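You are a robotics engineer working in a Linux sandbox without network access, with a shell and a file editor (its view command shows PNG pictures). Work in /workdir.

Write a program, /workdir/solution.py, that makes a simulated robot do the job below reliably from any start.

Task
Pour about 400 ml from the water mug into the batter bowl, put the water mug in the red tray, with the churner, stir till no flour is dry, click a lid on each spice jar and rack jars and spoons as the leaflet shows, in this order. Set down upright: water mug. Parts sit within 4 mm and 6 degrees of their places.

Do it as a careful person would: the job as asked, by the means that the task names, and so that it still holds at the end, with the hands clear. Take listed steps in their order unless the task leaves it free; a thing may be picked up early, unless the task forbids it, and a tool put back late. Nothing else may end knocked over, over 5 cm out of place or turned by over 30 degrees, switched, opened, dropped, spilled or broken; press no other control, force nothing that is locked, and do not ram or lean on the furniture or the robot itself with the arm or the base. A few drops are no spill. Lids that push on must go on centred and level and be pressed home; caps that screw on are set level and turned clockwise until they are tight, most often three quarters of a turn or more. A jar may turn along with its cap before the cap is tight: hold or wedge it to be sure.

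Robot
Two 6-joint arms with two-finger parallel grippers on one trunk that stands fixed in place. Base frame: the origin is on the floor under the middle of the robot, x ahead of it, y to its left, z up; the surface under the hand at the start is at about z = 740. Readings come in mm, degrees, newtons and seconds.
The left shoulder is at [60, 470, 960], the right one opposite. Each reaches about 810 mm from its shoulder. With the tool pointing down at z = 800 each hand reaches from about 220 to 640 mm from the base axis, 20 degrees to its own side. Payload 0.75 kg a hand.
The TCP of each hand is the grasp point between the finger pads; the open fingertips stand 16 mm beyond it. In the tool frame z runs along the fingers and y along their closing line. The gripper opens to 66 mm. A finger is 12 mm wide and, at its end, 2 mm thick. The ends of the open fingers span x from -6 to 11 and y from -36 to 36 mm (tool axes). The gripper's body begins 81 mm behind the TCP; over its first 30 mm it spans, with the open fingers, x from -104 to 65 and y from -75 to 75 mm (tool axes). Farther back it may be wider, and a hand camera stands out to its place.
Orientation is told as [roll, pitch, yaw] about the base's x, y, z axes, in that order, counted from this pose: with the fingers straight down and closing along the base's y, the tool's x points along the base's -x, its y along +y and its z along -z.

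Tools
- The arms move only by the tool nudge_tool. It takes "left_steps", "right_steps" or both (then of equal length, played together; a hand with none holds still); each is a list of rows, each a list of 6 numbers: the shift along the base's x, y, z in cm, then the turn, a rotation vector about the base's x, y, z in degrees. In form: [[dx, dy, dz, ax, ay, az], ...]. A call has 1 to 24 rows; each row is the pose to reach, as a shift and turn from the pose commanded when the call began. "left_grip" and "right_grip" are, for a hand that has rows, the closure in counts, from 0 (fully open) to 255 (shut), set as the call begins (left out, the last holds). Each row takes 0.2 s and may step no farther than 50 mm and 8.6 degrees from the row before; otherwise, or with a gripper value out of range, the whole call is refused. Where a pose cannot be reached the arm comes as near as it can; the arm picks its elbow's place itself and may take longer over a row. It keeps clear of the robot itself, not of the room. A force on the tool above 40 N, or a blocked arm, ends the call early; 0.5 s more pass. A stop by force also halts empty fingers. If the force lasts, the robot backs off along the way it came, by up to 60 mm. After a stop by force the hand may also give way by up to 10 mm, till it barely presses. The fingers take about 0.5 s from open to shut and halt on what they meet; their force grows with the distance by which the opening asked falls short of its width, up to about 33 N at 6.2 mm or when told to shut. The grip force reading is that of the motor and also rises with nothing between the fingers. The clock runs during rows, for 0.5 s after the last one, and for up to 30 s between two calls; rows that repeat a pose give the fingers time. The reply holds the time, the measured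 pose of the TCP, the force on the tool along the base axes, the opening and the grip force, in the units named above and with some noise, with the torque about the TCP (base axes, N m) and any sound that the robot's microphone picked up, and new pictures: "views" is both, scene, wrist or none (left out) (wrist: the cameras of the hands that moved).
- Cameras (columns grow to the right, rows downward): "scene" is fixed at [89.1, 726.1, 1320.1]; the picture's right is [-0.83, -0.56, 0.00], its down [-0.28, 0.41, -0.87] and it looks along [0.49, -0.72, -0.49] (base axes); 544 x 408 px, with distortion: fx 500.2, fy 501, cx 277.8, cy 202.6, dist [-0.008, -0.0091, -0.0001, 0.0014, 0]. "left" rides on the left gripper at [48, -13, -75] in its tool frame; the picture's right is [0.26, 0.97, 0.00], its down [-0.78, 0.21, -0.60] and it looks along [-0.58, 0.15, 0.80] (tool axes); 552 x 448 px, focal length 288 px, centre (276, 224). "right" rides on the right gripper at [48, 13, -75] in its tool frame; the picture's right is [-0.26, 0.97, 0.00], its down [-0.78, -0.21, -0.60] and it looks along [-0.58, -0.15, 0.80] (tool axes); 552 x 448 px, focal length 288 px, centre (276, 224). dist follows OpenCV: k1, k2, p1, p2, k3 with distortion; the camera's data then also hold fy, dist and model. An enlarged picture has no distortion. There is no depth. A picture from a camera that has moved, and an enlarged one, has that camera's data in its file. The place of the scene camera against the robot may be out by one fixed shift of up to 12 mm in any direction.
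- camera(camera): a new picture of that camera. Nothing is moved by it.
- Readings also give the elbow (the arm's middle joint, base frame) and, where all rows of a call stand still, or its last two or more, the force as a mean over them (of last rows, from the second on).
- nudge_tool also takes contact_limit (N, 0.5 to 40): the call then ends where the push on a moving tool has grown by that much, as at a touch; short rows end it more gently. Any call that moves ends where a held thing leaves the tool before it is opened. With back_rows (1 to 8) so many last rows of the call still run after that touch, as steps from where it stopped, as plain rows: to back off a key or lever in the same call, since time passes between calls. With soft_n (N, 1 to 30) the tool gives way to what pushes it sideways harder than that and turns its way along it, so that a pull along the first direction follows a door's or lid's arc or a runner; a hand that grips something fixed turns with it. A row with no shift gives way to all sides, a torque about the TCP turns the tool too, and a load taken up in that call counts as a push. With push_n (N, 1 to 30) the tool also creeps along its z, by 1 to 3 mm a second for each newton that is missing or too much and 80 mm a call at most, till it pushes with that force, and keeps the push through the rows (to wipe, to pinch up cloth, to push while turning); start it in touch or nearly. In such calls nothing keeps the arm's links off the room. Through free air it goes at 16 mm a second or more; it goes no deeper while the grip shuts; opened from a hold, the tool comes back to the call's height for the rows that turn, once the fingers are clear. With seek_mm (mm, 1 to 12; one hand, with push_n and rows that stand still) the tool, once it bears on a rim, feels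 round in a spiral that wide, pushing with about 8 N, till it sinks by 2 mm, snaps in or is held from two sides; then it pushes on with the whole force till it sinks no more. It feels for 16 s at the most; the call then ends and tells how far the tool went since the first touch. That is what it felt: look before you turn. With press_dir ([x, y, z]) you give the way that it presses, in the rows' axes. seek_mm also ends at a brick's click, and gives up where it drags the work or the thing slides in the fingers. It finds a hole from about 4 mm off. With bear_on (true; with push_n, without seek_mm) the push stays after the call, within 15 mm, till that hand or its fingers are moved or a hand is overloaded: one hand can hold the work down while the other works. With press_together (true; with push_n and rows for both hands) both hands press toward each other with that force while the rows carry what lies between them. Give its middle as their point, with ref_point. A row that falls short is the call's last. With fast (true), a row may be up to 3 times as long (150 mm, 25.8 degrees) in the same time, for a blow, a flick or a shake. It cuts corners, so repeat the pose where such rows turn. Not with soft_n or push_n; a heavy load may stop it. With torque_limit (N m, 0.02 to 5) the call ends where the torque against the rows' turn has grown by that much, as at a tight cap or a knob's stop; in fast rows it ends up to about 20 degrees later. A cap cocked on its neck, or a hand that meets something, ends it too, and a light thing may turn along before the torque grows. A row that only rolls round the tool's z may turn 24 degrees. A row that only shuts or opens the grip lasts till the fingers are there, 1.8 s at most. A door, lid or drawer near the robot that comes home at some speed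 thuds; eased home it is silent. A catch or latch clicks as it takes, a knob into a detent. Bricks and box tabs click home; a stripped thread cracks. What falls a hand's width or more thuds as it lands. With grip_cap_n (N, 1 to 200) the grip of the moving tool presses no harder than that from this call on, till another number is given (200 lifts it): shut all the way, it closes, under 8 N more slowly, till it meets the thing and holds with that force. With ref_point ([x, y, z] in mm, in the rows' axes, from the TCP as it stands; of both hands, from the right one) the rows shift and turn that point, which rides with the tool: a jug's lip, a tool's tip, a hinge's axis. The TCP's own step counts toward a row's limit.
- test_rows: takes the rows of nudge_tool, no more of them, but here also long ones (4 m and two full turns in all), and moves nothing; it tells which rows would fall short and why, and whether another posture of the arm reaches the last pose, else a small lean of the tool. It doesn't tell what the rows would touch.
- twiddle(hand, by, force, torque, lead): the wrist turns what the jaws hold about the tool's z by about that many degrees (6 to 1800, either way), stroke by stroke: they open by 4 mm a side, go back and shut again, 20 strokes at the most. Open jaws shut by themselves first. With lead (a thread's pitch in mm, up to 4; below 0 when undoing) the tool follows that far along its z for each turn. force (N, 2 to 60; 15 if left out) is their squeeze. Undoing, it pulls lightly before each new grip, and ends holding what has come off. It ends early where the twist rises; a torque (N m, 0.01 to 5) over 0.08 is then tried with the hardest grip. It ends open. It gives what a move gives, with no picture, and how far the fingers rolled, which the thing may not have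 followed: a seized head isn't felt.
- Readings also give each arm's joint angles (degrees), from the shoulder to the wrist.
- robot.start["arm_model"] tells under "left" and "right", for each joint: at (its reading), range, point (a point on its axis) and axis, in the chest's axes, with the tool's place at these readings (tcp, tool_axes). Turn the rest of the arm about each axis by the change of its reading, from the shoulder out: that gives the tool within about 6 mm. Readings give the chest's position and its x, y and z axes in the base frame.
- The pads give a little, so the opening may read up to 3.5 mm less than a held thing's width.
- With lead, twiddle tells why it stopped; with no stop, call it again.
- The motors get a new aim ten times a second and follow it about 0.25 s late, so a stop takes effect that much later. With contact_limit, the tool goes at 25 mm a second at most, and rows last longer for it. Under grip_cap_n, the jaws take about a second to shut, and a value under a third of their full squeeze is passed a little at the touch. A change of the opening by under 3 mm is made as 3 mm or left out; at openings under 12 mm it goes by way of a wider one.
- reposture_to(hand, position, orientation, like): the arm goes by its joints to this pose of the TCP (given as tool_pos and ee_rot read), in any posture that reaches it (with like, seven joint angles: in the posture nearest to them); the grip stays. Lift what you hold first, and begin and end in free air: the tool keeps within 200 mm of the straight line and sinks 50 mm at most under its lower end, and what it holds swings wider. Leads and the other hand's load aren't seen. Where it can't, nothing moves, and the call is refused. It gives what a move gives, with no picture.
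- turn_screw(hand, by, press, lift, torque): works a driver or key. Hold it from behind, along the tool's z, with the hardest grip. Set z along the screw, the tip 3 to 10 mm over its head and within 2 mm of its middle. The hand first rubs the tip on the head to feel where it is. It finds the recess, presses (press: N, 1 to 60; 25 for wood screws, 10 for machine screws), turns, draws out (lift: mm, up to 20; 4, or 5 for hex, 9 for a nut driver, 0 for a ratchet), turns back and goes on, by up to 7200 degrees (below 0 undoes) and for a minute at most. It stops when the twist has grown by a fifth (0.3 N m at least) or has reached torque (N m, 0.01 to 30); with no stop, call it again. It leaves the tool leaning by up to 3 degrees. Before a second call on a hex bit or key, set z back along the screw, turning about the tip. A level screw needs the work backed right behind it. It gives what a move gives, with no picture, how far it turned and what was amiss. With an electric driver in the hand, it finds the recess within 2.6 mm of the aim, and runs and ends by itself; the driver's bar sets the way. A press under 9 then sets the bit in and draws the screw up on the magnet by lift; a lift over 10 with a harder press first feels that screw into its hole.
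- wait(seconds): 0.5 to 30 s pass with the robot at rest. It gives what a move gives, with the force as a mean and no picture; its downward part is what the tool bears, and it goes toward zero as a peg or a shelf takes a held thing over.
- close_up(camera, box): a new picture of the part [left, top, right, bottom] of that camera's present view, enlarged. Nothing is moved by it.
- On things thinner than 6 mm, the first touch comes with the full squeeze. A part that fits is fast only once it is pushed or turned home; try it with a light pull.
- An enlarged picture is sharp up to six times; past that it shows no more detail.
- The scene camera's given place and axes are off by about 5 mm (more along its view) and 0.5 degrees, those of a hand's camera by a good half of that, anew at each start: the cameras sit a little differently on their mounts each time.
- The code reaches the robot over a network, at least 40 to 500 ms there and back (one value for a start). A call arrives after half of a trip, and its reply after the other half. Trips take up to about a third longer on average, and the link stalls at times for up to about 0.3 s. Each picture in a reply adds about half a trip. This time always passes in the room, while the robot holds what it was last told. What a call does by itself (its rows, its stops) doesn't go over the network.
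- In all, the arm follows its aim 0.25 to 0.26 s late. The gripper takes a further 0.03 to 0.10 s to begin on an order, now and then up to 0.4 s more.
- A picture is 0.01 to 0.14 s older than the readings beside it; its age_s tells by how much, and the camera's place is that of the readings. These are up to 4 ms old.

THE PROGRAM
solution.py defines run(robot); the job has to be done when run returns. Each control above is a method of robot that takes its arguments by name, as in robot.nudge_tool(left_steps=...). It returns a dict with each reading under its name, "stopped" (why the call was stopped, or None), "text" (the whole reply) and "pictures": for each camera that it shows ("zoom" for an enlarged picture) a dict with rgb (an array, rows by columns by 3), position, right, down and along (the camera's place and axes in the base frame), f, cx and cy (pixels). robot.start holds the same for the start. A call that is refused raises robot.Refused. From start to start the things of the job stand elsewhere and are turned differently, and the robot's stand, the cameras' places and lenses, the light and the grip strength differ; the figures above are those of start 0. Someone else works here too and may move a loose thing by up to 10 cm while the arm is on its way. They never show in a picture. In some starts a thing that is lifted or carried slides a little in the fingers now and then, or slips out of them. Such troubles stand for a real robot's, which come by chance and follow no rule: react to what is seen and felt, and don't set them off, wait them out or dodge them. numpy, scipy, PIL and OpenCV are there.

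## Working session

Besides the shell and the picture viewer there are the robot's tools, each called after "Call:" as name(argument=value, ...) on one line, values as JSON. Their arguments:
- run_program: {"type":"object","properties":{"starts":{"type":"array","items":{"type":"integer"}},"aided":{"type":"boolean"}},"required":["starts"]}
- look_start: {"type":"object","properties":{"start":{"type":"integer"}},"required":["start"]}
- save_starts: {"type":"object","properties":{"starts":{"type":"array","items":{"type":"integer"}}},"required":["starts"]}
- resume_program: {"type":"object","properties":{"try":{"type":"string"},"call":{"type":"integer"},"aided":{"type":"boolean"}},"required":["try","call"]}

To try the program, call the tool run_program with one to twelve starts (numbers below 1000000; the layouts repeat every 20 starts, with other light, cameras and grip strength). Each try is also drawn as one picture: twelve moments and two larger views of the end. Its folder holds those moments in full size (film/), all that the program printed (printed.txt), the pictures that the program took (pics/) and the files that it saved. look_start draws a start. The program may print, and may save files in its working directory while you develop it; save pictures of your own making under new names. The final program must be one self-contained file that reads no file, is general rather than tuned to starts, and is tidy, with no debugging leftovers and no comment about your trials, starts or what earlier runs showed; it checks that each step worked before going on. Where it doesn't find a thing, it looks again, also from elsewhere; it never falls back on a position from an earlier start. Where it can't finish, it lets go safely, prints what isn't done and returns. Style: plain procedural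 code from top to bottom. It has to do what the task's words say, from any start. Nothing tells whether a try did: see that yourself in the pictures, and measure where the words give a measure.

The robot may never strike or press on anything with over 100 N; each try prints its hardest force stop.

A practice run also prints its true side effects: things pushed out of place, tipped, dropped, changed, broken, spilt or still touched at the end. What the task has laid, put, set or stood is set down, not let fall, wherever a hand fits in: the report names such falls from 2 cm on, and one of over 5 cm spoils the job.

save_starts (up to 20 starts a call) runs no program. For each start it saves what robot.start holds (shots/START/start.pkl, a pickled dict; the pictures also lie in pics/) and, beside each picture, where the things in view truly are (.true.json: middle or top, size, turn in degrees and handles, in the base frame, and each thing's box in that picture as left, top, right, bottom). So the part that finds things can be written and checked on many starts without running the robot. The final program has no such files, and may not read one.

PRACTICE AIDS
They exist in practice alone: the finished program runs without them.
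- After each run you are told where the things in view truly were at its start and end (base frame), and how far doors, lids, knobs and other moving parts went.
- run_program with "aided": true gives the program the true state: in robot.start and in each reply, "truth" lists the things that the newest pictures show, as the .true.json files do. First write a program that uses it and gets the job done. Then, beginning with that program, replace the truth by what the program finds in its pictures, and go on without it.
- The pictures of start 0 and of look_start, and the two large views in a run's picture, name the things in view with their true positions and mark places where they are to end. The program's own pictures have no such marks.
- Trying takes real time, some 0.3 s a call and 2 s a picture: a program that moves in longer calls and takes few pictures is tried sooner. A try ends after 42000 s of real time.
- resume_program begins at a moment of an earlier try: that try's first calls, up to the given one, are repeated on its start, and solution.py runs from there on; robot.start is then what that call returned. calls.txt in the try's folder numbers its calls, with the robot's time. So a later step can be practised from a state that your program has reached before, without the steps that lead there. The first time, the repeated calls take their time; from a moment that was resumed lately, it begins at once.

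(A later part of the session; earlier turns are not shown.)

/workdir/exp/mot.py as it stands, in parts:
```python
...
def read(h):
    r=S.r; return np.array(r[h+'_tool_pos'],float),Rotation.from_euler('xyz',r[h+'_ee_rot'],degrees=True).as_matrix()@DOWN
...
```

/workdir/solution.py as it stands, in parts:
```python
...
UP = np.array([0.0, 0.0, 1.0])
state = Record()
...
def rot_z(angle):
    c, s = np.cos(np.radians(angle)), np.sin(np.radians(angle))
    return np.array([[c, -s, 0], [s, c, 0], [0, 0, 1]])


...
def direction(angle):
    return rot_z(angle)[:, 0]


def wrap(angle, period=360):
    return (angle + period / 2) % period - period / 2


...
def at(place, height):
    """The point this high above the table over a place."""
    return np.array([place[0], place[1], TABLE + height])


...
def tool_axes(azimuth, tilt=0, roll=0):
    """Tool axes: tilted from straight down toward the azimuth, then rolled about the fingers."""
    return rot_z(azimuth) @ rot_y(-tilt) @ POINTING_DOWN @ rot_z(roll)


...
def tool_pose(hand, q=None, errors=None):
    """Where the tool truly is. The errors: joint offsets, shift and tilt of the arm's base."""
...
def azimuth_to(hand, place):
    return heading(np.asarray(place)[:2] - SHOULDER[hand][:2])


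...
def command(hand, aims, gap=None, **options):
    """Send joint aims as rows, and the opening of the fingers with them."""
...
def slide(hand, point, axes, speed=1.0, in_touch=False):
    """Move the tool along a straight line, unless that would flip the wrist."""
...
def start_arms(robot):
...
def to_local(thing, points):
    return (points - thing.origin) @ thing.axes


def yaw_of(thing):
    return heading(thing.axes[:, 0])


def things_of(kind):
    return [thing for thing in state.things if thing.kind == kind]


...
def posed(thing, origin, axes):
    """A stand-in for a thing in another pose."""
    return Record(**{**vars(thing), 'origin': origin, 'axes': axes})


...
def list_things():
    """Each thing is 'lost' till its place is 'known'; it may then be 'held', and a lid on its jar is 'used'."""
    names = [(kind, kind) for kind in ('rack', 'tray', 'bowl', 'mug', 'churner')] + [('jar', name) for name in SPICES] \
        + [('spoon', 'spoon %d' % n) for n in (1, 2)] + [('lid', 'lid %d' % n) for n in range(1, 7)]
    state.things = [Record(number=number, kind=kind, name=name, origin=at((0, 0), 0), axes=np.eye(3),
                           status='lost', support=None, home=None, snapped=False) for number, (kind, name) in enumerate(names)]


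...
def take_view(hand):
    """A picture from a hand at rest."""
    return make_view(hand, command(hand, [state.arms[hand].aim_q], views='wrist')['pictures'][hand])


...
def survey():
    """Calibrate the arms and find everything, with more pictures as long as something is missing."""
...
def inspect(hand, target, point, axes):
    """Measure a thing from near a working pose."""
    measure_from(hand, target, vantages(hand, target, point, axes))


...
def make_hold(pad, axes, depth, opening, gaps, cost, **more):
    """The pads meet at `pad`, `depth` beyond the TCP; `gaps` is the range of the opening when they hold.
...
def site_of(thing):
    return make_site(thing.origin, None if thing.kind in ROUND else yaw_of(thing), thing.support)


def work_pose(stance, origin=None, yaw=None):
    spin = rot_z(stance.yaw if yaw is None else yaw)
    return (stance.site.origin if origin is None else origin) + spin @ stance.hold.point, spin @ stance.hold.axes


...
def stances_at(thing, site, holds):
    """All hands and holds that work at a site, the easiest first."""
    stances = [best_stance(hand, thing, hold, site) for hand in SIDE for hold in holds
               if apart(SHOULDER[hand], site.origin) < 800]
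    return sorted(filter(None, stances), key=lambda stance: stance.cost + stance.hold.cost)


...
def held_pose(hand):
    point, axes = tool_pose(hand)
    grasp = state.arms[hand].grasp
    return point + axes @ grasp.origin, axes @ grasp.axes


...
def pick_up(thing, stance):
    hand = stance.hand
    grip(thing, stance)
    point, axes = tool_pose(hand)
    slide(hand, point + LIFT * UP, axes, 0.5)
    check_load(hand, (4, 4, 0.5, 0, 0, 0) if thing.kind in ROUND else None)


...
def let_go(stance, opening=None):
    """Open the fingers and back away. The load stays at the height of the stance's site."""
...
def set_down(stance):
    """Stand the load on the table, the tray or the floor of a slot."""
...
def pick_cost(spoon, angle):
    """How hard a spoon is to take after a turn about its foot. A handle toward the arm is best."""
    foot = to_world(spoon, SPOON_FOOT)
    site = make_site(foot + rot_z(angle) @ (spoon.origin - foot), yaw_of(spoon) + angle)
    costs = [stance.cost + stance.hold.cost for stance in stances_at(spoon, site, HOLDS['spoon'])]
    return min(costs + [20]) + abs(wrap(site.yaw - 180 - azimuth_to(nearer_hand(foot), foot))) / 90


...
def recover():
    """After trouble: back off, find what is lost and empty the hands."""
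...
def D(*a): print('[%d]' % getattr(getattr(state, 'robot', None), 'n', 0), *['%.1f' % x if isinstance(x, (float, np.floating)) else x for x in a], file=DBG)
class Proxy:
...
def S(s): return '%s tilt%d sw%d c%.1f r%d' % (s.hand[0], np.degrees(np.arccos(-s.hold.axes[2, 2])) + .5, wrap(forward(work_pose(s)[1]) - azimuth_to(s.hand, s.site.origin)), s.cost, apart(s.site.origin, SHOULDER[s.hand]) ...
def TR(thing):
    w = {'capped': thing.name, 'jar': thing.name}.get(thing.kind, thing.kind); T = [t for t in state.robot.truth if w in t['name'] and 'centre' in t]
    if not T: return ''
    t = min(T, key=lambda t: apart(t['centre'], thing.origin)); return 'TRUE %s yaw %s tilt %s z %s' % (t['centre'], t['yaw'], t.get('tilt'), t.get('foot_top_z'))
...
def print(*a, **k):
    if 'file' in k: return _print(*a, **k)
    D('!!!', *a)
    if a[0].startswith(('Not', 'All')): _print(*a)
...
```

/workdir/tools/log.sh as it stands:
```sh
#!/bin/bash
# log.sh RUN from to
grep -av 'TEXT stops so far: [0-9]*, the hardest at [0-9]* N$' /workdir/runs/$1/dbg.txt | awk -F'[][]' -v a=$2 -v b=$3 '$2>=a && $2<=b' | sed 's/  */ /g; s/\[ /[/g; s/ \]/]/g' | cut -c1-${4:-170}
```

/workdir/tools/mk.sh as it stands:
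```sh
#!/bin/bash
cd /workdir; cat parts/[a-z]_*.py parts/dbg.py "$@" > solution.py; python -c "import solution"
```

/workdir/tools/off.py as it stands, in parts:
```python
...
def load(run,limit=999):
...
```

```bash
cd /workdir && cat /tmp/s.py | head -20; python /tmp/s.py $(ls runs | grep 023) | sed 's/  */ /g' | cut -c1-170 | head -50
```

```text
import pickle,re,sys,glob,numpy as np
for run in sys.argv[1:]:
    st,log=pickle.load(open(f'/workdir/runs/{run}/log.pkl','rb'))
    L=open(f'/workdir/runs/{run}/dbg.txt').read().split('\n')
    for i,l in enumerate(L):
        m=re.match(r'\[(\d+)\] GRIP (spoon \d) (\w) tilt(\d+) sw(-?\d+) c\S+ r(\d+)',l)
        if m:
            nxt=next((j for j in range(i+1,len(L)) if 'GRIP' in L[j]),len(L)); g=[x for x in L[i:nxt] if ' gap ' in x]
            if not g: print(run[-2:],m[1],'FAILED GRIP',m[4],m[5],m[6]); continue
            n=int(g[0][1:g[0].index(']')]); h='right' if m[3]=='r' else 'left'; G=[]; t0=log[n-1][2]['t']
            for c in range(n,len(log)):
                r=log[c-1][2]
                if c>n and log[c-1][1].get(h+'_grip') is not None: break
                if r and 't' in r and h+'_finger_gap' in r: G.append((r['t']-t0,r[h+'_finger_gap']))
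            G=np.array(G); s=[re.search(r'(\[[^\[]*\]) (\[[^\[]*\]) d',x) for x in L[i:nxt+2] if 'sight spoon' in x and int(x[1:x.index(']')])>n]
            f=np.interp([0,3,6,10,15,20,30],G[:,0],G[:,1],right=np.nan)
            print(run[-2:],n,'t%s sw%s r%s'%(m[4],m[5],m[6]),g[0].split('off')[1].split(']')[0],'|',' '.join('%.1f'%x for x in f if x==x),'end %.1f@%d'%(G[-1,1],G[-1,0]),s and s[0] and (s[0][1],s[0][2].split()[-1]))
40 643 t20 sw-5 r611 [-1.5 0. -0.1 | 17.4 16.3 16.3 16.3 15.9 16.3 end 16.3@20 ('[-0.6 4.7 0.5]', '2.3]')
40 663 FAILED GRIP 20 -10 637
41 478 t10 sw-9 r377 [-0.1 -0.1 0.1 | 16.6 16.6 16.6 16.6 16.6 16.6 end 16.6@20 ('[-2.2 -0.5 -0. ]', '-0.2]')
41 501 t0 sw89 r507 [-1.1 0. -0.7 | 17.9 17.9 17.9 17.9 17.9 17.9 end 17.8@23 ('[0.3 0.7 0.5]', '-0.9]')
42 712 t10 sw-9 r351 [-1.1 0. 1.5 | 18.0 18.0 18.0 18.0 17.9 17.9 17.9 end 17.9@40 ('[0.1 0.5 0.4]', '0.5]')
42 759 t20 sw-6 r634 [-0.4 0.1 -0.6 | 18.5 18.5 18.5 18.5 18.5 end 18.5@15 ('[ 1. -0.2 -0.4]', '1.]')
42 788 t10 sw97 r551 [-0.8 -0. 0.5 | 18.4 18.4 18.4 18.4 18.4 18.4 end 18.4@22 ('[ 0.9 -0.4 0.4]', '-0.2]')
43 3800 FAILED GRIP 10 59 559
43 3830 t10 sw63 r506 [-0.7 0.3 0.5 | 17.2 17.1 16.6 16.3 16.3 14.8 end 14.8@24 ('[-5. -3.3 0.5]', '9.3]')
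43 3865 t10 sw-15 r615 [-1.9 0.2 1.2 | 17.6 17.6 17.6 17.6 17.4 end 17.4@19 ('[-0.3 -3.8 1. ]', '0.5]')
43 3895 t10 sw-24 r609 [ 2. -0.1 -0.7 | 16.6 16.6 16.6 16.6 16.4 16.3 end 16.3@20 ('[-4.1 -1.2 0.9]', '5.8]')
43 3925 t10 sw-18 r613 [ 0.3 -0.1 0.5 | 15.3 15.3 15.1 4.3 4.3 4.3 end 4.3@21 ('[-2.3 -2.6 0.5]', '7.4]')
43 3955 t10 sw-17 r610 [-0.4 0. -0.1 | 18.0 18.0 18.0 18.0 17.6 17.5 end 17.2@28 ('[-5.3 -2.1 0.1]', '11.7]')
43 4010 t10 sw-13 r636 [-2.2 0. -0.6 | 17.1 17.1 17.1 17.1 17.1 end 16.9@16 ('[-2.1 -4.9 0.3]', '0.5]')
43 4026 FAILED GRIP 0 -19 592
44 691 t10 sw93 r515 [-0.6 0. -0.6 | 18.7 18.7 18.7 18.3 18.3 18.3 end 18.3@20 ('[-1. -0.9 -0.1]', '-0.4]')
44 731 t0 sw1 r578 [-1. 0.2 -1.5 | 18.7 18.7 18.7 18.7 18.7 end 18.7@18 ('[ 1.4 -0.2 0.2]', '0.4]')
45 524 t10 sw67 r469 [-2. -0.2 0.2 | 17.4 17.4 17.4 17.2 17.2 end 17.2@16 ('[-0.8 1.3 -0.1]', '-0.5]')
45 563 t10 sw2 r623 [-0.7 -0.1 0.9 | 18.1 18.1 18.1 18.1 18.1 end 18.1@17 ('[0.5 1.8 0.2]', '1.2]')
45 591 t0 sw-13 r581 [-1.7 0.1 0.2 | 17.9 17.8 17.8 17.8 end 17.8@13 ('[0.9 0.5 0.6]', '-1.1]')
46 687 t10 sw80 r582 [-1.8 0.1 -0.4 | 18.0 18.0 18.0 18.0 18.0 end 18.0@18 ('[ 0.4 -0.7 0.8]', '-0.4]')
46 742 t20 sw-14 r668 [-0.5 0.1 2. | 18.7 18.7 18.7 18.7 18.7 end 18.7@19 ('[ 0.4 -0.4 0.4]', '-0.1]')
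47 531 t10 sw42 r425 [-1.7 -0.1 -0.7 | 17.7 17.7 17.7 17.7 17.7 end 17.7@16 ('[-0.4 0.4 -0.4]', '-0.2]')
47 554 t10 sw-13 r592 [ 1.1 0.1 -0.1 | 17.9 17.9 17.9 17.9 17.9 end 17.9@15 ('[ 1.7 -0.7 0.1]', '-0.1]')
47 575 t0 sw90 r528 [-1.7 -0. -1.1 | 17.7 17.7 17.7 17.7 17.7 17.7 end 17.7@20 ('[0.5 0.8 0.3]', '1.]')
48 731 t10 sw-83 r426 [-1.7 0.2 -1.7 | 17.2 17.2 17.2 17.2 16.6 16.6 end 16.6@25 ('[-1. -3.1 0.2]', '-5.5]')
48 760 t15 sw152 r603 [-1.3 -0. 0.2 | 19.5 19.5 19.5 19.5 19.5 end 19.5@18 ('[0.7 0.4 0.3]', '0.7]')
48 789 t0 sw-36 r530 [-1.7 0. 1. | 18.3 18.3 18.3 18.3 18.1 end 18.1@19 ('[1.4 0.8 0.5]', '0.2]')
49 545 t10 sw100 r539 [-1.1 0.2 0.8 | 18.3 18.0 18.0 18.0 18.0 18.0 end 18.0@21 ('[-0.5 -1.3 0.4]', '0.6]')
49 586 t30 sw-11 r683 [-1.1 0. -0.2 | 18.0 18.0 18.0 17.9 17.7 end 17.7@17 ('[ 1.1 -0.4 0.3]', '-0.4]')
51 323 t0 sw79 r541 [-2.2 0. -1. | 17.4 17.4 17.4 17.4 17.4 end 17.4@17 []
51 614 t10 sw0 r392 [-1.7 0.1 1.1 | 18.0 18.0 18.0 18.0 18.0 18.0 end 18.0@20 ('[1.3 1.2 0.3]', '1.4]')
51 640 t30 sw-16 r662 [ 0.4 0.2 -0.5 | 18.0 18.0 18.0 18.0 18.0 18.0 end 18.0@22 ('[ 1.6 1.2 -0.1]', '-0.3]')
51 662 t0 sw-44 r479 [-0.8 -0.1 -0. | 17.1 17.1 17.1 17.1 1.9 end 1.9@16 []
57 775 t0 sw38 r418 [ 0.9 -0.1 -1.2 | 17.4 17.2 17.1 17.1 17.1 17.1 17.1 end 4.6@201 []
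```

```bash
cd /workdir && cat > exp/e30.py <<'E'
# spoon pinch trials
SWITCH = open('/workdir/dev_switch').read()
CAP = [200]
def set_gap(hand, gap):
    arm = state.arms[hand]
    command(hand, [arm.aim_q] * (4 if gap else 7), gap=gap, grip_cap_n=CAP[0])
    return arm.gap
def holding(hand): return state.arms[hand].gap > 9
def main(robot):
    robot = Proxy(robot)
    state.leaflet, state.water, state.pours, state.troubled, state.undone = None, None, 0, False, []
    start_arms(robot); list_things(); survey()
    variants = [(0, 200), (-4, 200), (-8, 200), (0, 13), (-4, 13), (-8, 13), (-12, 200), (4, 200), (4, 13), (-12, 13)]
    spoons = [s for s in things_of('spoon') if s.status == 'known' and pick_cost(s, 0) < 6]
    k0 = int(spoons[0].origin[0]) % 10
    for k in range(10):
        dx, CAP[0] = variants[(k + k0) % 10]; sp = spoons[k % len(spoons)]
        holds = [make_hold(np.array(pad) + [dx, 0, 0.25 * dx], tool_axes(facing, lean), 6, 38, (9, 32), (lean / 16) ** 2, creep=0, facing=facing)
                 for (facing, pad), lean in product(((180, (16, 0, 21)), (0, (22, 0, 22.5))), (0, 10, 20, 30, 40, -15))]
        try:
            if state.troubled: recover(); state.troubled = False
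            picks = stances_at(sp, site_of(sp), holds)
            if not picks: continue
            pick = picks[0]; h = pick.hand; arm = state.arms[h]
            pick_up(sp, pick); off = arm.grasp.origin + pick.hold.axes.T @ pick.hold.point; G = [arm.gap]; t0 = robot.t
            point, axes = tool_pose(h)
            for a in (1, -1, 1):
                slide(h, at(point - 40 * direction(azimuth_to(h, point)), 150) + [0, 40 * a, 0], rot_z(25 * a) @ axes); G.append(arm.gap)
                command(h, [arm.aim_q] * 12); G.append(arm.gap)
            goal = Record(origin=pick.site.origin.copy(), axes=rot_z(pick.yaw))
            if not holding(h): D('TRIAL', dx, CAP[0], pick.hold.facing, S(pick), off, np.array(G), 'LOST'); arm.gap = 10
            set_down(pick) if arm.gap > 10 else (slide(h, point - 30 * UP, axes), let_go(pick))
            left = Record(origin=sp.origin.copy(), axes=sp.axes.copy())
            inspect(h, sp, *work_pose(pick))
            D('TRIAL', dx, CAP[0], pick.hold.facing, S(pick), off, np.array(G), 't', robot.t - t0, 'moved', to_local(left, sp.origin)[:2], wrap(yaw_of(sp) - yaw_of(left)))
        except Trouble as e:
            D('!!!', str(e)); state.troubled = True
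    print('All trials')
E
tools/mk.sh exp/e30.py && python -c "import ast;ast.parse(open('solution.py').read())"
```

```text
(no output)
```

Call:
run_program(starts=[41,42,43,44,45,48,51,57])

```text
start 41: the program ran to its end; ended at 804 s after 335 calls; force stops 0; side effects: none; picture: runs/024_start41/film.png
truly, at the start (base frame, mm): water mug middle [452.0, 331.0, 805.0], turned -158.0 degrees; batter bowl middle [584.0, 63.0, 780.0], turned -93.0 degrees; mug tray top [622.0, 250.0, 745.0], turned -107.0 degrees; churner middle [450.0, 113.0, 756.0], turned 2.0 degrees; teak spice rack middle [629.0, -243.0, 754.0], turned -91.0 degrees; turmeric jar middle [485.0, -251.0, 769.0], turned 86.0 degrees; chilli jar middle [295.0, 39.0, 769.0], turned 12.0 degrees; mustard jar middle [509.0, -318.0, 769.0], turned 88.0 degrees; salt jar middle [402.0, -280.0, 769.0], turned 46.0 degrees; cumin jar middle [661.0, -519.0, 769.0], turned 92.0 degrees; coriander jar middle [280.0, -264.0, 769.0], turned -162.0 degrees; tasting spoon middle [422.0, -583.0, 758.0], turned 151.0 degrees; tasting spoon middle [570.0, -506.0, 758.0], turned -96.0 degrees; steel jar lid middle [317.0, -43.0, 747.0], turned 149.0 degrees; steel jar lid middle [463.0, -87.0, 747.0], turned 103.0 degrees; steel jar lid middle [490.0, -165.0, 747.0], turned 172.0 degrees
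truly, at the end (base frame, mm): water mug middle [452.0, 331.0, 805.0], turned -158.0 degrees; batter bowl middle [584.0, 63.0, 780.0], turned -93.0 degrees; mug tray top [622.0, 250.0, 745.0], turned -107.0 degrees; churner middle [450.0, 113.0, 756.0], turned 2.0 degrees; teak spice rack middle [629.0, -243.0, 754.0], turned -91.0 degrees; turmeric jar middle [485.0, -251.0, 769.0], turned 86.0 degrees; chilli jar middle [295.0, 39.0, 769.0], turned 12.0 degrees; mustard jar middle [509.0, -318.0, 769.0], turned 88.0 degrees; salt jar middle [402.0, -280.0, 769.0], turned 46.0 degrees; cumin jar middle [661.0, -519.0, 769.0], turned 92.0 degrees; coriander jar middle [280.0, -264.0, 769.0], turned -162.0 degrees; tasting spoon middle [430.0, -565.0, 758.0], turned 151.0 degrees; tasting spoon middle [569.0, -499.0, 758.0], turned -100.0 degrees; steel jar lid middle [317.0, -43.0, 747.0], turned 149.0 degrees; steel jar lid middle [463.0, -87.0, 747.0], turned 103.0 degrees; steel jar lid middle [490.0, -165.0, 747.0], turned 172.0 degrees
All trials

start 42: the program ran to its end; ended at 727 s after 367 calls; force stops 0; side effects: none; picture: runs/024_start42/film.png
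truly, at the start (base frame, mm): water mug middle [475.0, 293.0, 805.0], turned -175.0 degrees; batter bowl middle [630.0, 55.0, 780.0], turned -90.0 degrees; mug tray top [641.0, 250.0, 745.0], turned -66.0 degrees; churner middle [455.0, 106.0, 756.0], turned -2.0 degrees; teak spice rack middle [703.0, -225.0, 754.0], turned -88.0 degrees; turmeric jar middle [391.0, -20.0, 769.0], turned -102.0 degrees; chilli jar middle [367.0, 143.0, 769.0], turned -148.0 degrees; mustard jar middle [311.0, -187.0, 769.0], turned 9.0 degrees; salt jar middle [564.0, -271.0, 769.0], turned 11.0 degrees; cumin jar middle [738.0, -559.0, 769.0], turned 167.0 degrees; coriander jar middle [519.0, 190.0, 769.0], turned -74.0 degrees; tasting spoon middle [385.0, -357.0, 758.0], turned -171.0 degrees; tasting spoon middle [599.0, -542.0, 758.0], turned -91.0 degrees; steel jar lid middle [544.0, -81.0, 747.0], turned 103.0 degrees; steel jar lid middle [567.0, -168.0, 747.0], turned 97.0 degrees; steel jar lid middle [551.0, -387.0, 747.0], turned -78.0 degrees
truly, at the end (base frame, mm): water mug middle [475.0, 293.0, 805.0], turned -175.0 degrees; batter bowl middle [630.0, 55.0, 780.0], turned -90.0 degrees; mug tray top [641.0, 250.0, 745.0], turned -66.0 degrees; churner middle [455.0, 106.0, 756.0], turned -2.0 degrees; teak spice rack middle [703.0, -225.0, 754.0], turned -88.0 degrees; turmeric jar middle [391.0, -20.0, 769.0], turned -102.0 degrees; chilli jar middle [367.0, 143.0, 769.0], turned -148.0 degrees; mustard jar middle [311.0, -187.0, 769.0], turned 9.0 degrees; salt jar middle [564.0, -271.0, 769.0], turned 11.0 degrees; cumin jar middle [738.0, -559.0, 769.0], turned 167.0 degrees; coriander jar middle [519.0, 190.0, 769.0], turned -74.0 degrees; tasting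 spoon middle [390.0, -357.0, 758.0], turned -174.0 degrees; tasting spoon middle [601.0, -529.0, 758.0], turned -91.0 degrees; steel jar lid middle [544.0, -81.0, 747.0], turned 103.0 degrees; steel jar lid middle [567.0, -168.0, 747.0], turned 97.0 degrees; steel jar lid middle [551.0, -387.0, 747.0], turned -78.0 degrees
All trials

start 43: the program ran to its end; ended at 632 s after 311 calls; force stops 0; side effects: tasting spoon is still touched; picture: runs/024_start43/film.png
truly, at the start (base frame, mm): water mug middle [497.0, 390.0, 805.0], turned 115.0 degrees; batter bowl middle [637.0, 202.0, 780.0], turned -176.0 degrees; mug tray top [751.0, 380.0, 745.0], turned -88.0 degrees; churner middle [405.0, 246.0, 756.0], turned -1.0 degrees; teak spice rack middle [632.0, -89.0, 754.0], turned -88.0 degrees; turmeric jar middle [507.0, -93.0, 769.0], turned -70.0 degrees; chilli jar middle [489.0, 117.0, 769.0], turned 177.0 degrees; mustard jar middle [451.0, -18.0, 769.0], turned -175.0 degrees; salt jar middle [339.0, 31.0, 769.0], turned 99.0 degrees; cumin jar middle [512.0, -167.0, 769.0], turned 18.0 degrees; coriander jar middle [330.0, 194.0, 769.0], turned -17.0 degrees; tasting spoon middle [695.0, -349.0, 758.0], turned -98.0 degrees; tasting spoon middle [605.0, -343.0, 758.0], turned -109.0 degrees; steel jar lid middle [424.0, 55.0, 747.0], turned -92.0 degrees; steel jar lid middle [306.0, -225.0, 747.0], turned 17.0 degrees; steel jar lid middle [235.0, 54.0, 747.0], turned -147.0 degrees
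truly, at the end (base frame, mm): water mug middle [497.0, 390.0, 805.0], turned 115.0 degrees; batter bowl middle [637.0, 202.0, 780.0], turned -176.0 degrees; mug tray top [751.0, 380.0, 745.0], turned -88.0 degrees; churner middle [405.0, 246.0, 756.0], turned -1.0 degrees; teak spice rack middle [632.0, -89.0, 754.0], turned -88.0 degrees; turmeric jar middle [507.0, -93.0, 769.0], turned -70.0 degrees; chilli jar middle [489.0, 117.0, 769.0], turned 177.0 degrees; mustard jar middle [451.0, -18.0, 769.0], turned -175.0 degrees; salt jar middle [339.0, 31.0, 769.0], turned 99.0 degrees; cumin jar middle [512.0, -167.0, 769.0], turned 18.0 degrees; coriander jar middle [330.0, 194.0, 769.0], turned -17.0 degrees; tasting spoon middle [695.0, -349.0, 758.0], turned -98.0 degrees; tasting spoon middle [624.0, -312.0, 781.0], turned -118.0 degrees; steel jar lid middle [424.0, 55.0, 747.0], turned -92.0 degrees; steel jar lid middle [306.0, -225.0, 747.0], turned 17.0 degrees; steel jar lid middle [235.0, 54.0, 747.0], turned -147.0 degrees
All trials

start 44: the program ran to its end; ended at 698 s after 360 calls; force stops 0; side effects: none; picture: runs/024_start44/film.png
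truly, at the start (base frame, mm): water mug middle [464.0, 339.0, 805.0], turned -172.0 degrees; batter bowl middle [553.0, 109.0, 780.0], turned -87.0 degrees; mug tray top [667.0, 327.0, 745.0], turned -80.0 degrees; churner middle [405.0, 146.0, 756.0], turned -1.0 degrees; teak spice rack middle [637.0, -169.0, 754.0], turned -94.0 degrees; turmeric jar middle [486.0, -285.0, 769.0], turned -118.0 degrees; chilli jar middle [405.0, -283.0, 769.0], turned -146.0 degrees; mustard jar middle [436.0, -365.0, 769.0], turned -110.0 degrees; salt jar middle [500.0, -155.0, 769.0], turned -151.0 degrees; cumin jar middle [364.0, -516.0, 769.0], turned -37.0 degrees; coriander jar middle [418.0, -106.0, 769.0], turned 131.0 degrees; tasting spoon middle [651.0, -429.0, 758.0], turned -92.0 degrees; tasting spoon middle [573.0, -434.0, 758.0], turned -84.0 degrees; steel jar lid middle [413.0, -9.0, 747.0], turned -88.0 degrees; steel jar lid middle [241.0, -202.0, 747.0], turned -165.0 degrees; steel jar lid middle [302.0, 69.0, 747.0], turned 28.0 degrees
truly, at the end (base frame, mm): water mug middle [464.0, 339.0, 805.0], turned -172.0 degrees; batter bowl middle [553.0, 109.0, 780.0], turned -87.0 degrees; mug tray top [667.0, 327.0, 745.0], turned -80.0 degrees; churner middle [405.0, 146.0, 756.0], turned -1.0 degrees; teak spice rack middle [637.0, -169.0, 754.0], turned -94.0 degrees; turmeric jar middle [486.0, -285.0, 769.0], turned -118.0 degrees; chilli jar middle [405.0, -283.0, 769.0], turned -146.0 degrees; mustard jar middle [436.0, -365.0, 769.0], turned -110.0 degrees; salt jar middle [500.0, -155.0, 769.0], turned -151.0 degrees; cumin jar middle [364.0, -516.0, 769.0], turned -37.0 degrees; coriander jar middle [418.0, -106.0, 769.0], turned 131.0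 degrees; tasting spoon middle [660.0, -426.0, 758.0], turned -93.0 degrees; tasting spoon middle [572.0, -433.0, 758.0], turned -83.0 degrees; steel jar lid middle [413.0, -9.0, 747.0], turned -88.0 degrees; steel jar lid middle [241.0, -202.0, 747.0], turned -165.0 degrees; steel jar lid middle [302.0, 69.0, 747.0], turned 28.0 degrees
All trials

start 45: the program ran to its end; ended at 615 s after 318 calls; force stops 0; side effects: none; picture: runs/024_start45/film.png
truly, at the start (base frame, mm): water mug middle [495.0, 242.0, 805.0], turned 120.0 degrees; batter bowl middle [606.0, 53.0, 780.0], turned -94.0 degrees; mug tray top [710.0, 269.0, 745.0], turned -73.0 degrees; churner middle [365.0, 122.0, 756.0], turned 10.0 degrees; teak spice rack middle [643.0, -245.0, 754.0], turned -95.0 degrees; turmeric jar middle [600.0, -589.0, 769.0], turned -16.0 degrees; chilli jar middle [284.0, -298.0, 769.0], turned -68.0 degrees; mustard jar middle [603.0, -459.0, 769.0], turned -147.0 degrees; salt jar middle [512.0, -202.0, 769.0], turned 125.0 degrees; cumin jar middle [418.0, -146.0, 769.0], turned 14.0 degrees; coriander jar middle [500.0, -359.0, 769.0], turned 64.0 degrees; tasting spoon middle [691.0, -562.0, 758.0], turned -100.0 degrees; tasting spoon middle [501.0, -629.0, 758.0], turned -134.0 degrees; steel jar lid middle [299.0, -66.0, 747.0], turned -103.0 degrees; steel jar lid middle [382.0, -309.0, 747.0], turned -5.0 degrees; steel jar lid middle [436.0, -219.0, 747.0], turned -102.0 degrees
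truly, at the end (base frame, mm): water mug middle [495.0, 242.0, 805.0], turned 120.0 degrees; batter bowl middle [606.0, 53.0, 780.0], turned -94.0 degrees; mug tray top [710.0, 269.0, 745.0], turned -73.0 degrees; churner middle [365.0, 122.0, 756.0], turned 10.0 degrees; teak spice rack middle [643.0, -245.0, 754.0], turned -95.0 degrees; turmeric jar middle [600.0, -589.0, 769.0], turned -16.0 degrees; chilli jar middle [284.0, -298.0, 769.0], turned -68.0 degrees; mustard jar middle [603.0, -459.0, 769.0], turned -147.0 degrees; salt jar middle [512.0, -202.0, 769.0], turned 125.0 degrees; cumin jar middle [418.0, -146.0, 769.0], turned 14.0 degrees; coriander jar middle [500.0, -359.0, 769.0], turned 64.0 degrees; tasting spoon middle [691.0, -562.0, 758.0], turned -100.0 degrees; tasting spoon middle [515.0, -628.0, 758.0], turned -138.0 degrees; steel jar lid middle [299.0, -66.0, 747.0], turned -103.0 degrees; steel jar lid middle [382.0, -309.0, 747.0], turned -5.0 degrees; steel jar lid middle [436.0, -219.0, 747.0], turned -102.0 degrees
All trials

start 48: the program ran to its end; ended at 724 s after 306 calls; force stops 0; side effects: none; picture: runs/024_start48/film.png
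truly, at the start (base frame, mm): water mug middle [506.0, 306.0, 805.0], turned -77.0 degrees; batter bowl middle [578.0, 101.0, 780.0], turned -93.0 degrees; mug tray top [721.0, 303.0, 745.0], turned -82.0 degrees; churner middle [401.0, 161.0, 756.0], turned 2.0 degrees; teak spice rack middle [642.0, -174.0, 754.0], turned -91.0 degrees; turmeric jar middle [454.0, -194.0, 769.0], turned -19.0 degrees; chilli jar middle [340.0, 178.0, 769.0], turned -170.0 degrees; mustard jar middle [764.0, -499.0, 769.0], turned 57.0 degrees; salt jar middle [314.0, 67.0, 769.0], turned -67.0 degrees; cumin jar middle [334.0, -221.0, 769.0], turned 47.0 degrees; coriander jar middle [420.0, -115.0, 769.0], turned -136.0 degrees; tasting spoon middle [593.0, -433.0, 758.0], turned 147.0 degrees; tasting spoon middle [489.0, -489.0, 758.0], turned 95.0 degrees; steel jar lid middle [512.0, -111.0, 747.0], turned -56.0 degrees; steel jar lid middle [332.0, -63.0, 747.0], turned -64.0 degrees; steel jar lid middle [249.0, -77.0, 747.0], turned 59.0 degrees
truly, at the end (base frame, mm): water mug middle [506.0, 306.0, 805.0], turned -77.0 degrees; batter bowl middle [578.0, 101.0, 780.0], turned -93.0 degrees; mug tray top [721.0, 303.0, 745.0], turned -82.0 degrees; churner middle [401.0, 161.0, 756.0], turned 2.0 degrees; teak spice rack middle [642.0, -174.0, 754.0], turned -91.0 degrees; turmeric jar middle [454.0, -194.0, 769.0], turned -19.0 degrees; chilli jar middle [340.0, 178.0, 769.0], turned -170.0 degrees; mustard jar middle [764.0, -499.0, 769.0], turned 57.0 degrees; salt jar middle [314.0, 67.0, 769.0], turned -67.0 degrees; cumin jar middle [334.0, -221.0, 769.0], turned 47.0 degrees; coriander jar middle [420.0, -115.0, 769.0], turned -136.0 degrees; tasting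 spoon middle [567.0, -399.0, 758.0], turned 177.0 degrees; tasting spoon middle [503.0, -501.0, 758.0], turned 123.0 degrees; steel jar lid middle [512.0, -111.0, 747.0], turned -56.0 degrees; steel jar lid middle [332.0, -63.0, 747.0], turned -64.0 degrees; steel jar lid middle [249.0, -77.0, 747.0], turned 59.0 degrees
All trials

start 51: the program ran to its end; ended at 384 s after 152 calls; force stops 0; side effects: none; picture: runs/024_start51/film.png
truly, at the start (base frame, mm): water mug middle [495.0, 392.0, 805.0], turned 120.0 degrees; batter bowl middle [614.0, 203.0, 780.0], turned -87.0 degrees; mug tray top [639.0, 380.0, 745.0], turned -88.0 degrees; churner middle [397.0, 266.0, 756.0], turned -3.0 degrees; teak spice rack middle [630.0, -90.0, 754.0], turned -90.0 degrees; turmeric jar middle [473.0, -75.0, 769.0], turned -62.0 degrees; chilli jar middle [474.0, 115.0, 769.0], turned 167.0 degrees; mustard jar middle [655.0, -290.0, 769.0], turned -102.0 degrees; salt jar middle [354.0, -73.0, 769.0], turned 115.0 degrees; cumin jar middle [512.0, -447.0, 769.0], turned 155.0 degrees; coriander jar middle [386.0, 72.0, 769.0], turned 81.0 degrees; tasting spoon middle [725.0, -436.0, 758.0], turned -13.0 degrees; tasting spoon middle [585.0, -331.0, 758.0], turned -87.0 degrees; steel jar lid middle [323.0, 285.0, 747.0], turned -25.0 degrees; steel jar lid middle [438.0, -2.0, 747.0], turned -108.0 degrees; steel jar lid middle [337.0, -158.0, 747.0], turned 128.0 degrees
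truly, at the end (base frame, mm): water mug middle [495.0, 392.0, 805.0], turned 120.0 degrees; batter bowl middle [614.0, 203.0, 780.0], turned -87.0 degrees; mug tray top [639.0, 380.0, 745.0], turned -88.0 degrees; churner middle [397.0, 266.0, 756.0], turned -3.0 degrees; teak spice rack middle [630.0, -90.0, 754.0], turned -90.0 degrees; turmeric jar middle [473.0, -75.0, 769.0], turned -62.0 degrees; chilli jar middle [474.0, 115.0, 769.0], turned 167.0 degrees; mustard jar middle [655.0, -290.0, 769.0], turned -102.0 degrees; salt jar middle [354.0, -73.0, 769.0], turned 115.0 degrees; cumin jar middle [512.0, -447.0, 769.0], turned 155.0 degrees; coriander jar middle [386.0, 72.0, 769.0], turned 81.0 degrees; tasting spoon middle [725.0, -436.0, 758.0], turned -13.0 degrees; tasting spoon middle [614.0, -300.0, 758.0], turned -42.0 degrees; steel jar lid middle [323.0, 285.0, 747.0], turned -25.0 degrees; steel jar lid middle [438.0, -2.0, 747.0], turned -108.0 degrees; steel jar lid middle [337.0, -158.0, 747.0], turned 128.0 degrees
All trials

start 57: the program ran to its end; ended at 655 s after 291 calls; force stops 0; side effects: none; picture: runs/024_start57/film.png
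truly, at the start (base frame, mm): water mug middle [442.0, 376.0, 805.0], turned -138.0 degrees; batter bowl middle [582.0, 102.0, 780.0], turned -92.0 degrees; mug tray top [675.0, 295.0, 745.0], turned -75.0 degrees; churner middle [441.0, 143.0, 756.0], turned -1.0 degrees; teak spice rack middle [615.0, -174.0, 754.0], turned -92.0 degrees; turmeric jar middle [450.0, -532.0, 769.0], turned 0.0 degrees; chilli jar middle [346.0, 101.0, 769.0], turned -161.0 degrees; mustard jar middle [426.0, -453.0, 769.0], turned 153.0 degrees; salt jar middle [408.0, -115.0, 769.0], turned 93.0 degrees; cumin jar middle [745.0, -354.0, 769.0], turned 118.0 degrees; coriander jar middle [490.0, -49.0, 769.0], turned 71.0 degrees; tasting spoon middle [720.0, -441.0, 758.0], turned -4.0 degrees; tasting spoon middle [334.0, -156.0, 758.0], turned 86.0 degrees; steel jar lid middle [525.0, 257.0, 747.0], turned -87.0 degrees; steel jar lid middle [242.0, -176.0, 747.0], turned -78.0 degrees; steel jar lid middle [469.0, -227.0, 747.0], turned -65.0 degrees
truly, at the end (base frame, mm): water mug middle [442.0, 376.0, 805.0], turned -138.0 degrees; batter bowl middle [582.0, 102.0, 780.0], turned -92.0 degrees; mug tray top [675.0, 295.0, 745.0], turned -75.0 degrees; churner middle [441.0, 143.0, 756.0], turned -1.0 degrees; teak spice rack middle [615.0, -174.0, 754.0], turned -92.0 degrees; turmeric jar middle [450.0, -532.0, 769.0], turned 0.0 degrees; chilli jar middle [346.0, 101.0, 769.0], turned -161.0 degrees; mustard jar middle [426.0, -453.0, 769.0], turned 153.0 degrees; salt jar middle [408.0, -115.0, 769.0], turned 93.0 degrees; cumin jar middle [745.0, -354.0, 769.0], turned 118.0 degrees; coriander jar middle [490.0, -49.0, 769.0], turned 71.0 degrees; tasting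 spoon middle [720.0, -441.0, 758.0], turned -4.0 degrees; tasting spoon middle [311.0, -272.0, 758.0], turned 74.0 degrees; steel jar lid middle [525.0, 257.0, 747.0], turned -87.0 degrees; steel jar lid middle [242.0, -176.0, 747.0], turned -78.0 degrees; steel jar lid middle [469.0, -227.0, 747.0], turned -65.0 degrees
All trials
```

```bash
cd /workdir; python - <<'E'
import glob,re
rows=[]
for f in sorted(glob.glob('runs/024_*/dbg.txt')):
    t=open(f,errors='ignore').read()
    for l in t.split('\n'):
        if 'TRIAL' in l:
            w=re.sub(r'\s+',' ',l).replace('[ ','[').replace(' ]',']').split(' ')
            g=re.findall(r'\[([^\]]*)\]',' '.join(w[1:])); G=[float(x) for x in g[1].split()]
            rows.append((int(w[3]),int(w[2]),int(w[4]),f[14:16],w[0],w[6],g[0].split()[::2],G[0],G[-1],' '.join(w[w.index('moved')+1:]) if 'moved' in w else 'LOST'))
        elif '!!!' in l and 'All' not in l: print(f[14:16],l[:90])
for r in sorted(rows): print(*[' '.join(x) if isinstance(x,list) else x for x in r])
E
```

```text
41 [208] !!! the right arm was stopped: stopped in row 5 (right hand): the held thing left th
43 [263] !!! the spoon 2 is not where it was
43 [311] !!! the right arm was stopped: stopped in row 5 (right hand): the held thing left th
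45 [199] !!! the right arm was stopped: stopped in row 5 (right hand): the held thing left th
48 [119] !!! the spoon 1 is not where it was
48 [142] !!! the spoon 2 is not where it was
48 [161] !!! the spoon 1 is not where it was
51 [145] !!! the spoon 2 is not where it was
57 [91] !!! the spoon 2 is not where it was
57 [110] !!! the spoon 2 is not where it was
57 [180] !!! the spoon 2 is not where it was
57 [200] !!! the spoon 2 is not where it was
57 [291] !!! the spoon 2 is not where it was
13 -12 180 41 [168] tilt0 -0.9 -1.7 22.9 22.7 [-4.8 5.3] 12.5
13 -12 180 42 [334] tilt0 -0.4 0.3 25.3 25.3 [-0.6 -0.7] -1.2
13 -12 180 43 [192] tilt0 -0.1 -2.2 23.7 23.6 [-5. -4.3] -10.9
13 -12 180 44 [326] tilt10 -0.4 -2.5 26.1 26.1 [1.3 2.3] 1.7
13 -12 180 45 [289] tilt0 -0.1 0.2 25.4 25.2 [-0.5 -0.2] 0.0
13 -8 180 41 [335] tilt0 -1.1 -1.4 15.7 15.7 [-13.3 1.1] -0.9
13 -8 180 42 [205] tilt0 3.1 0.7 23.5 23.3 [-1.4 0.5] 2.6
13 -8 180 43 [82] tilt0 -0.6 -3.2 21.1 21.0 [-1.4 -0.3] 2.7
13 -8 180 44 [208] tilt10 -1.4 -0.7 22.2 22.2 [-0.1 1.2] 0.5
13 -8 180 45 [190] tilt0 -0.8 -2. 21.8 21.7 [-0.6 0.9] 0.9
13 -8 180 48 [278] tilt0 -0. 0.5 21.8 21.6 [-1.3 0.7] 1.3
13 -8 180 51 [136] tilt0 -0.9 -2.8 21.1 0.0 LOST
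13 -4 0 42 [172] tilt0 -1. -2.2 19.7 19.7 [-2.9 -0.6] -0.2
13 -4 0 44 [177] tilt0 0.8 -0.3 20.7 20.7 [-1.7 -1.] -0.5
13 -4 0 57 [170] tilt0 -0.2 0.5 20.9 20.6 [-2. -0.1] -1.0
13 -4 180 41 [307] tilt0 -0.4 -0.5 19.5 19.5 [-0.3 -0.7] -0.4
13 -4 180 45 [164] tilt0 -0.5 -2.3 19.9 19.8 [-0.7 -0.1] 0.1
13 -4 180 48 [251] tilt0 -0.3 -1.5 20.6 20.6 [-0.2 0.] 0.6
13 -4 180 51 [120] tilt0 -0.4 -3.1 19.5 19.2 [-0.7 0.] -0.7
13 0 0 44 [143] tilt0 -0.4 0. 19.1 17.6 [-3.3 0.2] -0.5
13 0 0 57 [145] tilt0 -2.2 -1.4 18.0 18.0 [-1.4 -1.3] -1.3
13 0 180 41 [276] tilt0 -0.1 -1.6 17.9 17.9 [-0.8 0.4] 0.9
13 0 180 42 [140] tilt0 -0.9 -1.1 17.9 17.9 [-1.7 0.4] -1.7
13 0 180 43 [300] tilt0 0.4 0.9 18.6 18.6 [0.3 -0.7] -0.5
13 0 180 45 [138] tilt0 0.9 -1.4 18.3 18.2 [-1. 1.2] -0.2
13 0 180 48 [226] tilt0 -1.3 -1.2 17.2 17.2 [-0.2 -0.3] 0.8
13 0 180 51 [93] tilt0 -2.5 -1.3 17.1 17.1 [0.7 1.1] -1.0
13 4 0 41 [142] tilt0 0.3 -0.9 17.1 17.0 [-0.1 -0.5] -0.8
13 4 0 42 [305] tilt0 1.3 -2.2 16.8 16.7 [-1.6 -3.5] -5.7
13 4 0 44 [298] tilt0 0.2 1.5 18.3 18.3 [0.3 0.1] -0.0
13 4 0 57 [257] tilt0 -0.6 -1.4 17.1 16.8 [-0.4 -1.4] -1.9
13 4 180 43 [165] tilt0 -0.3 -4.3 15.9 15.9 [-1.4 0.7] -2.6
13 4 180 45 [262] tilt0 -0. -1.1 16.9 16.9 [-0.2 1.4] 0.2
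13 4 180 48 [113] tilt0 1.1 3.3 18.5 18.5 [0.1 2.3] -2.0
200 -12 0 42 [235] tilt0 -0.5 0.9 21.4 20.9 [-7.7 2.1] 2.5
200 -12 0 44 [238] tilt0 0.3 -0.8 23.4 23.4 [-3.3 1.4] 0.3
200 -12 180 41 [84] tilt0 0.8 0.8 22.6 22.1 [-3.8 -0.] 2.6
200 -12 180 43 [109] tilt0 0.4 0.2 25.5 24.8 [-1.9 -0.4] -2.6
200 -12 180 48 [306] tilt0 -0.1 -0.6 25.4 25.2 [-1.6 0.6] 1.0
200 -8 0 42 [109] tilt0 0.4 -1.8 21.8 21.8 [-1.5 1.4] 4.4
200 -8 0 44 [114] tilt0 0.3 -0.1 22.6 22.6 [-0.1 0.1] -0.4
200 -8 180 41 [247] tilt0 -0.3 -1.8 21.1 20.6 [-1.1 -1.1] -2.6
200 -8 180 45 [112] tilt0 -0.3 -0.8 21.4 21.4 [-0.7 -1.1] -3.9
200 -8 180 48 [196] tilt0 -0.2 -0.9 22.3 21.8 [0.1 -0.1] 1.2
200 -4 0 44 [89] tilt0 -1.1 -0.9 20.7 20.7 [-1.2 -0.2] -1.4
200 -4 180 42 [82] tilt0 0.1 0.5 19.7 19.6 [-0.6 -0.8] -1.0
200 -4 180 43 [249] tilt0 0.2 -0.3 18.8 18.8 [-4.1 -0.7] 1.5
200 -4 180 45 [85] tilt0 -0.1 0.2 18.9 17.9 [-12.5 4.1] 3.9
200 0 0 42 [367] tilt0 -0.4 -1.1 18.4 18.4 [-0.7 0.6] 0.0
200 0 0 44 [360] tilt0 1.1 0.9 18.7 18.7 [-0.1 -1.4] 1.7
200 0 0 57 [81] tilt0 -0.6 -1.6 17.1 17.1 [-1.8 -0.1] -0.5
200 0 180 41 [195] tilt0 -0.4 0.4 17.8 17.3 [-0.5 -2.1] -2.7
200 0 180 43 [219] tilt0 -0.7 -1.1 17.4 17.2 [-2.8 -0.7] 0.0
200 0 180 45 [318] tilt0 -0.4 -0.9 17.3 17.3 [-1.4 0.8] 0.4
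200 4 0 44 [271] tilt0 -0.5 -0.2 17.9 17.9 [0.1 0.2] -0.6
200 4 0 57 [226] tilt0 0.5 1.7 17.1 0.6 LOST
200 4 0 57 [231] tilt0 0.5 1.7 17.1 0.6 [-14.5 2.5] -17.7
200 4 180 41 [114] tilt0 0.1 0.3 17.0 17.0 [0.6 -1.] -0.2
200 4 180 42 [275] tilt0 0.2 -1.2 16.8 16.7 [-1.1 -0.7] 0.3
200 4 180 43 [137] tilt0 -0.4 -2.9 15.9 15.9 [-0. 0.2] -1.0
200 4 180 45 [238] tilt0 -1. 0.2 16.6 16.6 [1.1 -0.9] -0.4
200 4 180 48 [82] tilt0 -0.4 -1. 16.6 16.6 [-0.2 -1.4] 0.6
```

```bash
cd /workdir && python - <<'E'
import pickle
for run,calls in (('41',(200,209)),('43',(255,264)),('43',(304,312)),('45',(193,200)),('48',(113,120)),('48',(135,143)),('48',(155,162)),('51',(124,137)),('57',(84,92)),('57',(103,111)),('57',(173,181)),('57',(214,226))):
    st,log=pickle.load(open(f'runs/024_start{run}/log.pkl','rb'))
    o=[]
    for c in range(calls[0],min(calls[1],len(log))+1):
        n,k,r=log[c-1]
        if r and 'right_finger_gap' in r: o.append('%s%.1f@%d'%('[g%d c%d]'%(k['right_grip'],k['grip_cap_n']) if 'right_grip' in k else '',r['right_finger_gap'],r['right_tool_pos'][2]-740)+('!' if r['stopped'] else ''))
    print(run,calls,' '.join(o))
E
grep -a "left th" runs/024_start41/dbg.txt | cut -c1-400 | head -2; tools/log.sh 024_start57 82 112 150; tools/log.sh 024_start48 113 145 150
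```

```text
41 (200, 209) 38.2@109 38.2@109 38.2@109 38.2@60 38.2@59 38.2@26 [g255 c200]19.7@26 19.7@61 0.0@126! [g158 c200]25.0@126
43 (255, 264) 38.5@60 38.5@26 38.5@23 38.5@29 38.5@25 38.5@24 [g255 c200]3.6@24 [g108 c200]37.6@24 37.6@107 37.6@150
43 (304, 312) 37.6@112 37.6@111 37.6@61 37.6@60 37.6@27 37.6@27 [g255 c13]18.3@26 5.5@62!
45 (193, 200) 37.7@134 37.7@111 37.7@61 37.7@61 37.7@25 [g255 c200]24.8@24 0.0@59! [g158 c200]25.0@58
48 (113, 120) 38.4@114 [g108 c13]38.4@114 38.4@111 38.4@111 38.4@111 38.4@59 38.4@58 38.4@102
48 (135, 143) 38.0@113 38.0@63 38.0@63 38.0@29 38.0@29 [g255 c200]2.3@29 [g108 c200]38.2@30 38.2@114 38.2@159
48 (155, 162) 38.0@111 38.0@58 38.0@58 38.0@26 [g255 c200]2.9@24 [g108 c200]37.8@24 37.8@114 37.8@160
51 (124, 137) 38.1@134 38.1@111 38.1@59 38.1@58 38.1@25 [g255 c13]21.1@22 21.1@59 21.1@149 0.0@152! 0.0@162 0.0@163 0.0@157 0.0@157 0.0@34
57 (84, 92) 38.0@112 38.0@114 38.0@61 38.0@61 38.0@29 [g255 c200]1.2@28 [g108 c200]38.3@27 38.3@114 38.3@159
57 (103, 111) 38.0@110 38.0@60 38.0@59 38.0@26 38.0@27 [g255 c200]2.6@27 [g108 c200]38.6@27 38.6@114 38.6@159
57 (173, 181) 37.7@112 37.7@112 37.7@60 37.7@60 37.7@27 [g255 c13]3.2@26 [g108 c13]38.3@26 38.3@112 38.3@157
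57 (214, 226) 38.0@65 38.0@65 38.0@30 38.0@29 38.0@31 [g255 c200]17.1@31 17.1@66 17.1@150 0.6@151 0.6@149 0.6@150 0.6@150 0.6@150
[208] TEXT stopped in row 5 (right hand): the held thing left the tool; the commanded pose is now the measured one
[208] !!! the right arm was stopped: stopped in row 5 (right hand): the held thing left the tool; the commanded pose is now the measured one
[84] sight spoon 2 match 0.98 shown 1.00 [0.1 -0.1 0.3] [0. -0. -0.1] d 201.0
[84] seen spoon 2 [339. -159.9] 85.3 
[87] sight spoon 2 match 0.94 shown 0.73 [-0.2 0. -0.6] [0. -0. -0.4] d 143.4
[91] !!! the spoon 2 is not where it was
[99] FIND 3 []
[99] GRIP spoon 2 r tilt0 sw8 c0.0 r399
[102] sight spoon 2 match 1.00 shown 1.00 [-0.8 0.1 0.3] [0. -0. -0.3] d 201.6
[102] seen spoon 2 [326.3 -173.4] 56.7 
[105] sight spoon 2 match 1.00 shown 0.77 [0.3 -0.3 -0.3] [0. -0. 0.2] d 142.9
[110] !!! the spoon 2 is not where it was
[113] sight spoon 2 match 1.00 shown 1.00 [-0.3 2.3 -0.4] [-0. -0. -2.] d 210.8
[113] seen spoon 2 [483. -487.1] 93.0 
[113] TRIAL 4 13 180 r tilt0 sw-82 c0.5 r424 [1.1 -0.2 3.3] [18.5 18.5 18.5 18.5 18.5 18.5 18.5] t 40.1 moved [0.1 2.3] -2.0
[113] GRIP spoon 1 r tilt0 sw-36 c0.1 r531
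[116] sight spoon 1 match 1.00 shown 0.91 [-0.3 -0.2 -0.3] [0. -0. 0.3] d 202.4
[116] seen spoon 1 [589.9 -431.2] 147.9 
[119] sight spoon 1 match 0.11 shown 0.82 [-4.6 0.9 0.] [-0. -0. 1.5] d 141.9
[119] !!! the spoon 1 is not where it was
[129] FIND 3 []
[129] GRIP spoon 2 r tilt0 sw95 c0.6 r423
[134] sight spoon 2 match 1.00 shown 0.95 [-0.9 0.3 0.1] [-0. -0. -0.7] d 196.7
[134] seen spoon 2 [482.9 -488.] 92.7 
[137] sight spoon 2 match 1.00 shown 0.68 [-0.1 -0.5 -0.5] [0. -0. -0.5] d 140.4
[142] !!! the spoon 2 is not where it was
```

```bash
cd /workdir && python - <<'E'
s=open('exp/e30.py').read()
s=s.replace("""    command(hand, [arm.aim_q] * (4 if gap else 7), gap=gap, grip_cap_n=CAP[0])
""","""    if gap: command(hand, [arm.aim_q] * 4, gap=gap, grip_cap_n=200)
    else:
        for cap in CAP[0]: command(hand, [arm.aim_q] * (8 if cap == CAP[0][0] else 2), gap=gap, grip_cap_n=cap)
""")
s=s.replace("variants = [(0, 200), (-4, 200), (-8, 200), (0, 13), (-4, 13), (-8, 13), (-12, 200), (4, 200), (4, 13), (-12, 13)]","variants = [(-2, (7,)), (-2, (7, 14)), (-2, (13,))]")
s=s.replace("k0 = int(spoons[0].origin[0]) % 10","k0 = int(spoons[0].origin[0])").replace("for k in range(10):","for k in range(12):").replace("(k + k0) % 10","(k + k0) % 3").replace("6, 38, (9, 32)","6, 32, (9, 32)")
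s=s.replace("            goal = Record","            take_view(h); tr = TR(posed(sp, *held_pose(h))).split('tilt')[-1]\n            goal = Record")
s=s.replace("'t', robot.t - t0,","'tilt', tr.split()[0] if tr else '?',").replace("D('TRIAL', dx, CAP[0]","D('TRIAL', dx, sum(CAP[0])").replace("D('!!!', str(e))","D('!!!', CAP[0], str(e)[-40:], arm.gap)")
open('exp/e31.py','w').write(s)
E
tools/mk.sh exp/e31.py && python -c "import ast;ast.parse(open('solution.py').read())"
```

```text
(no output)
```

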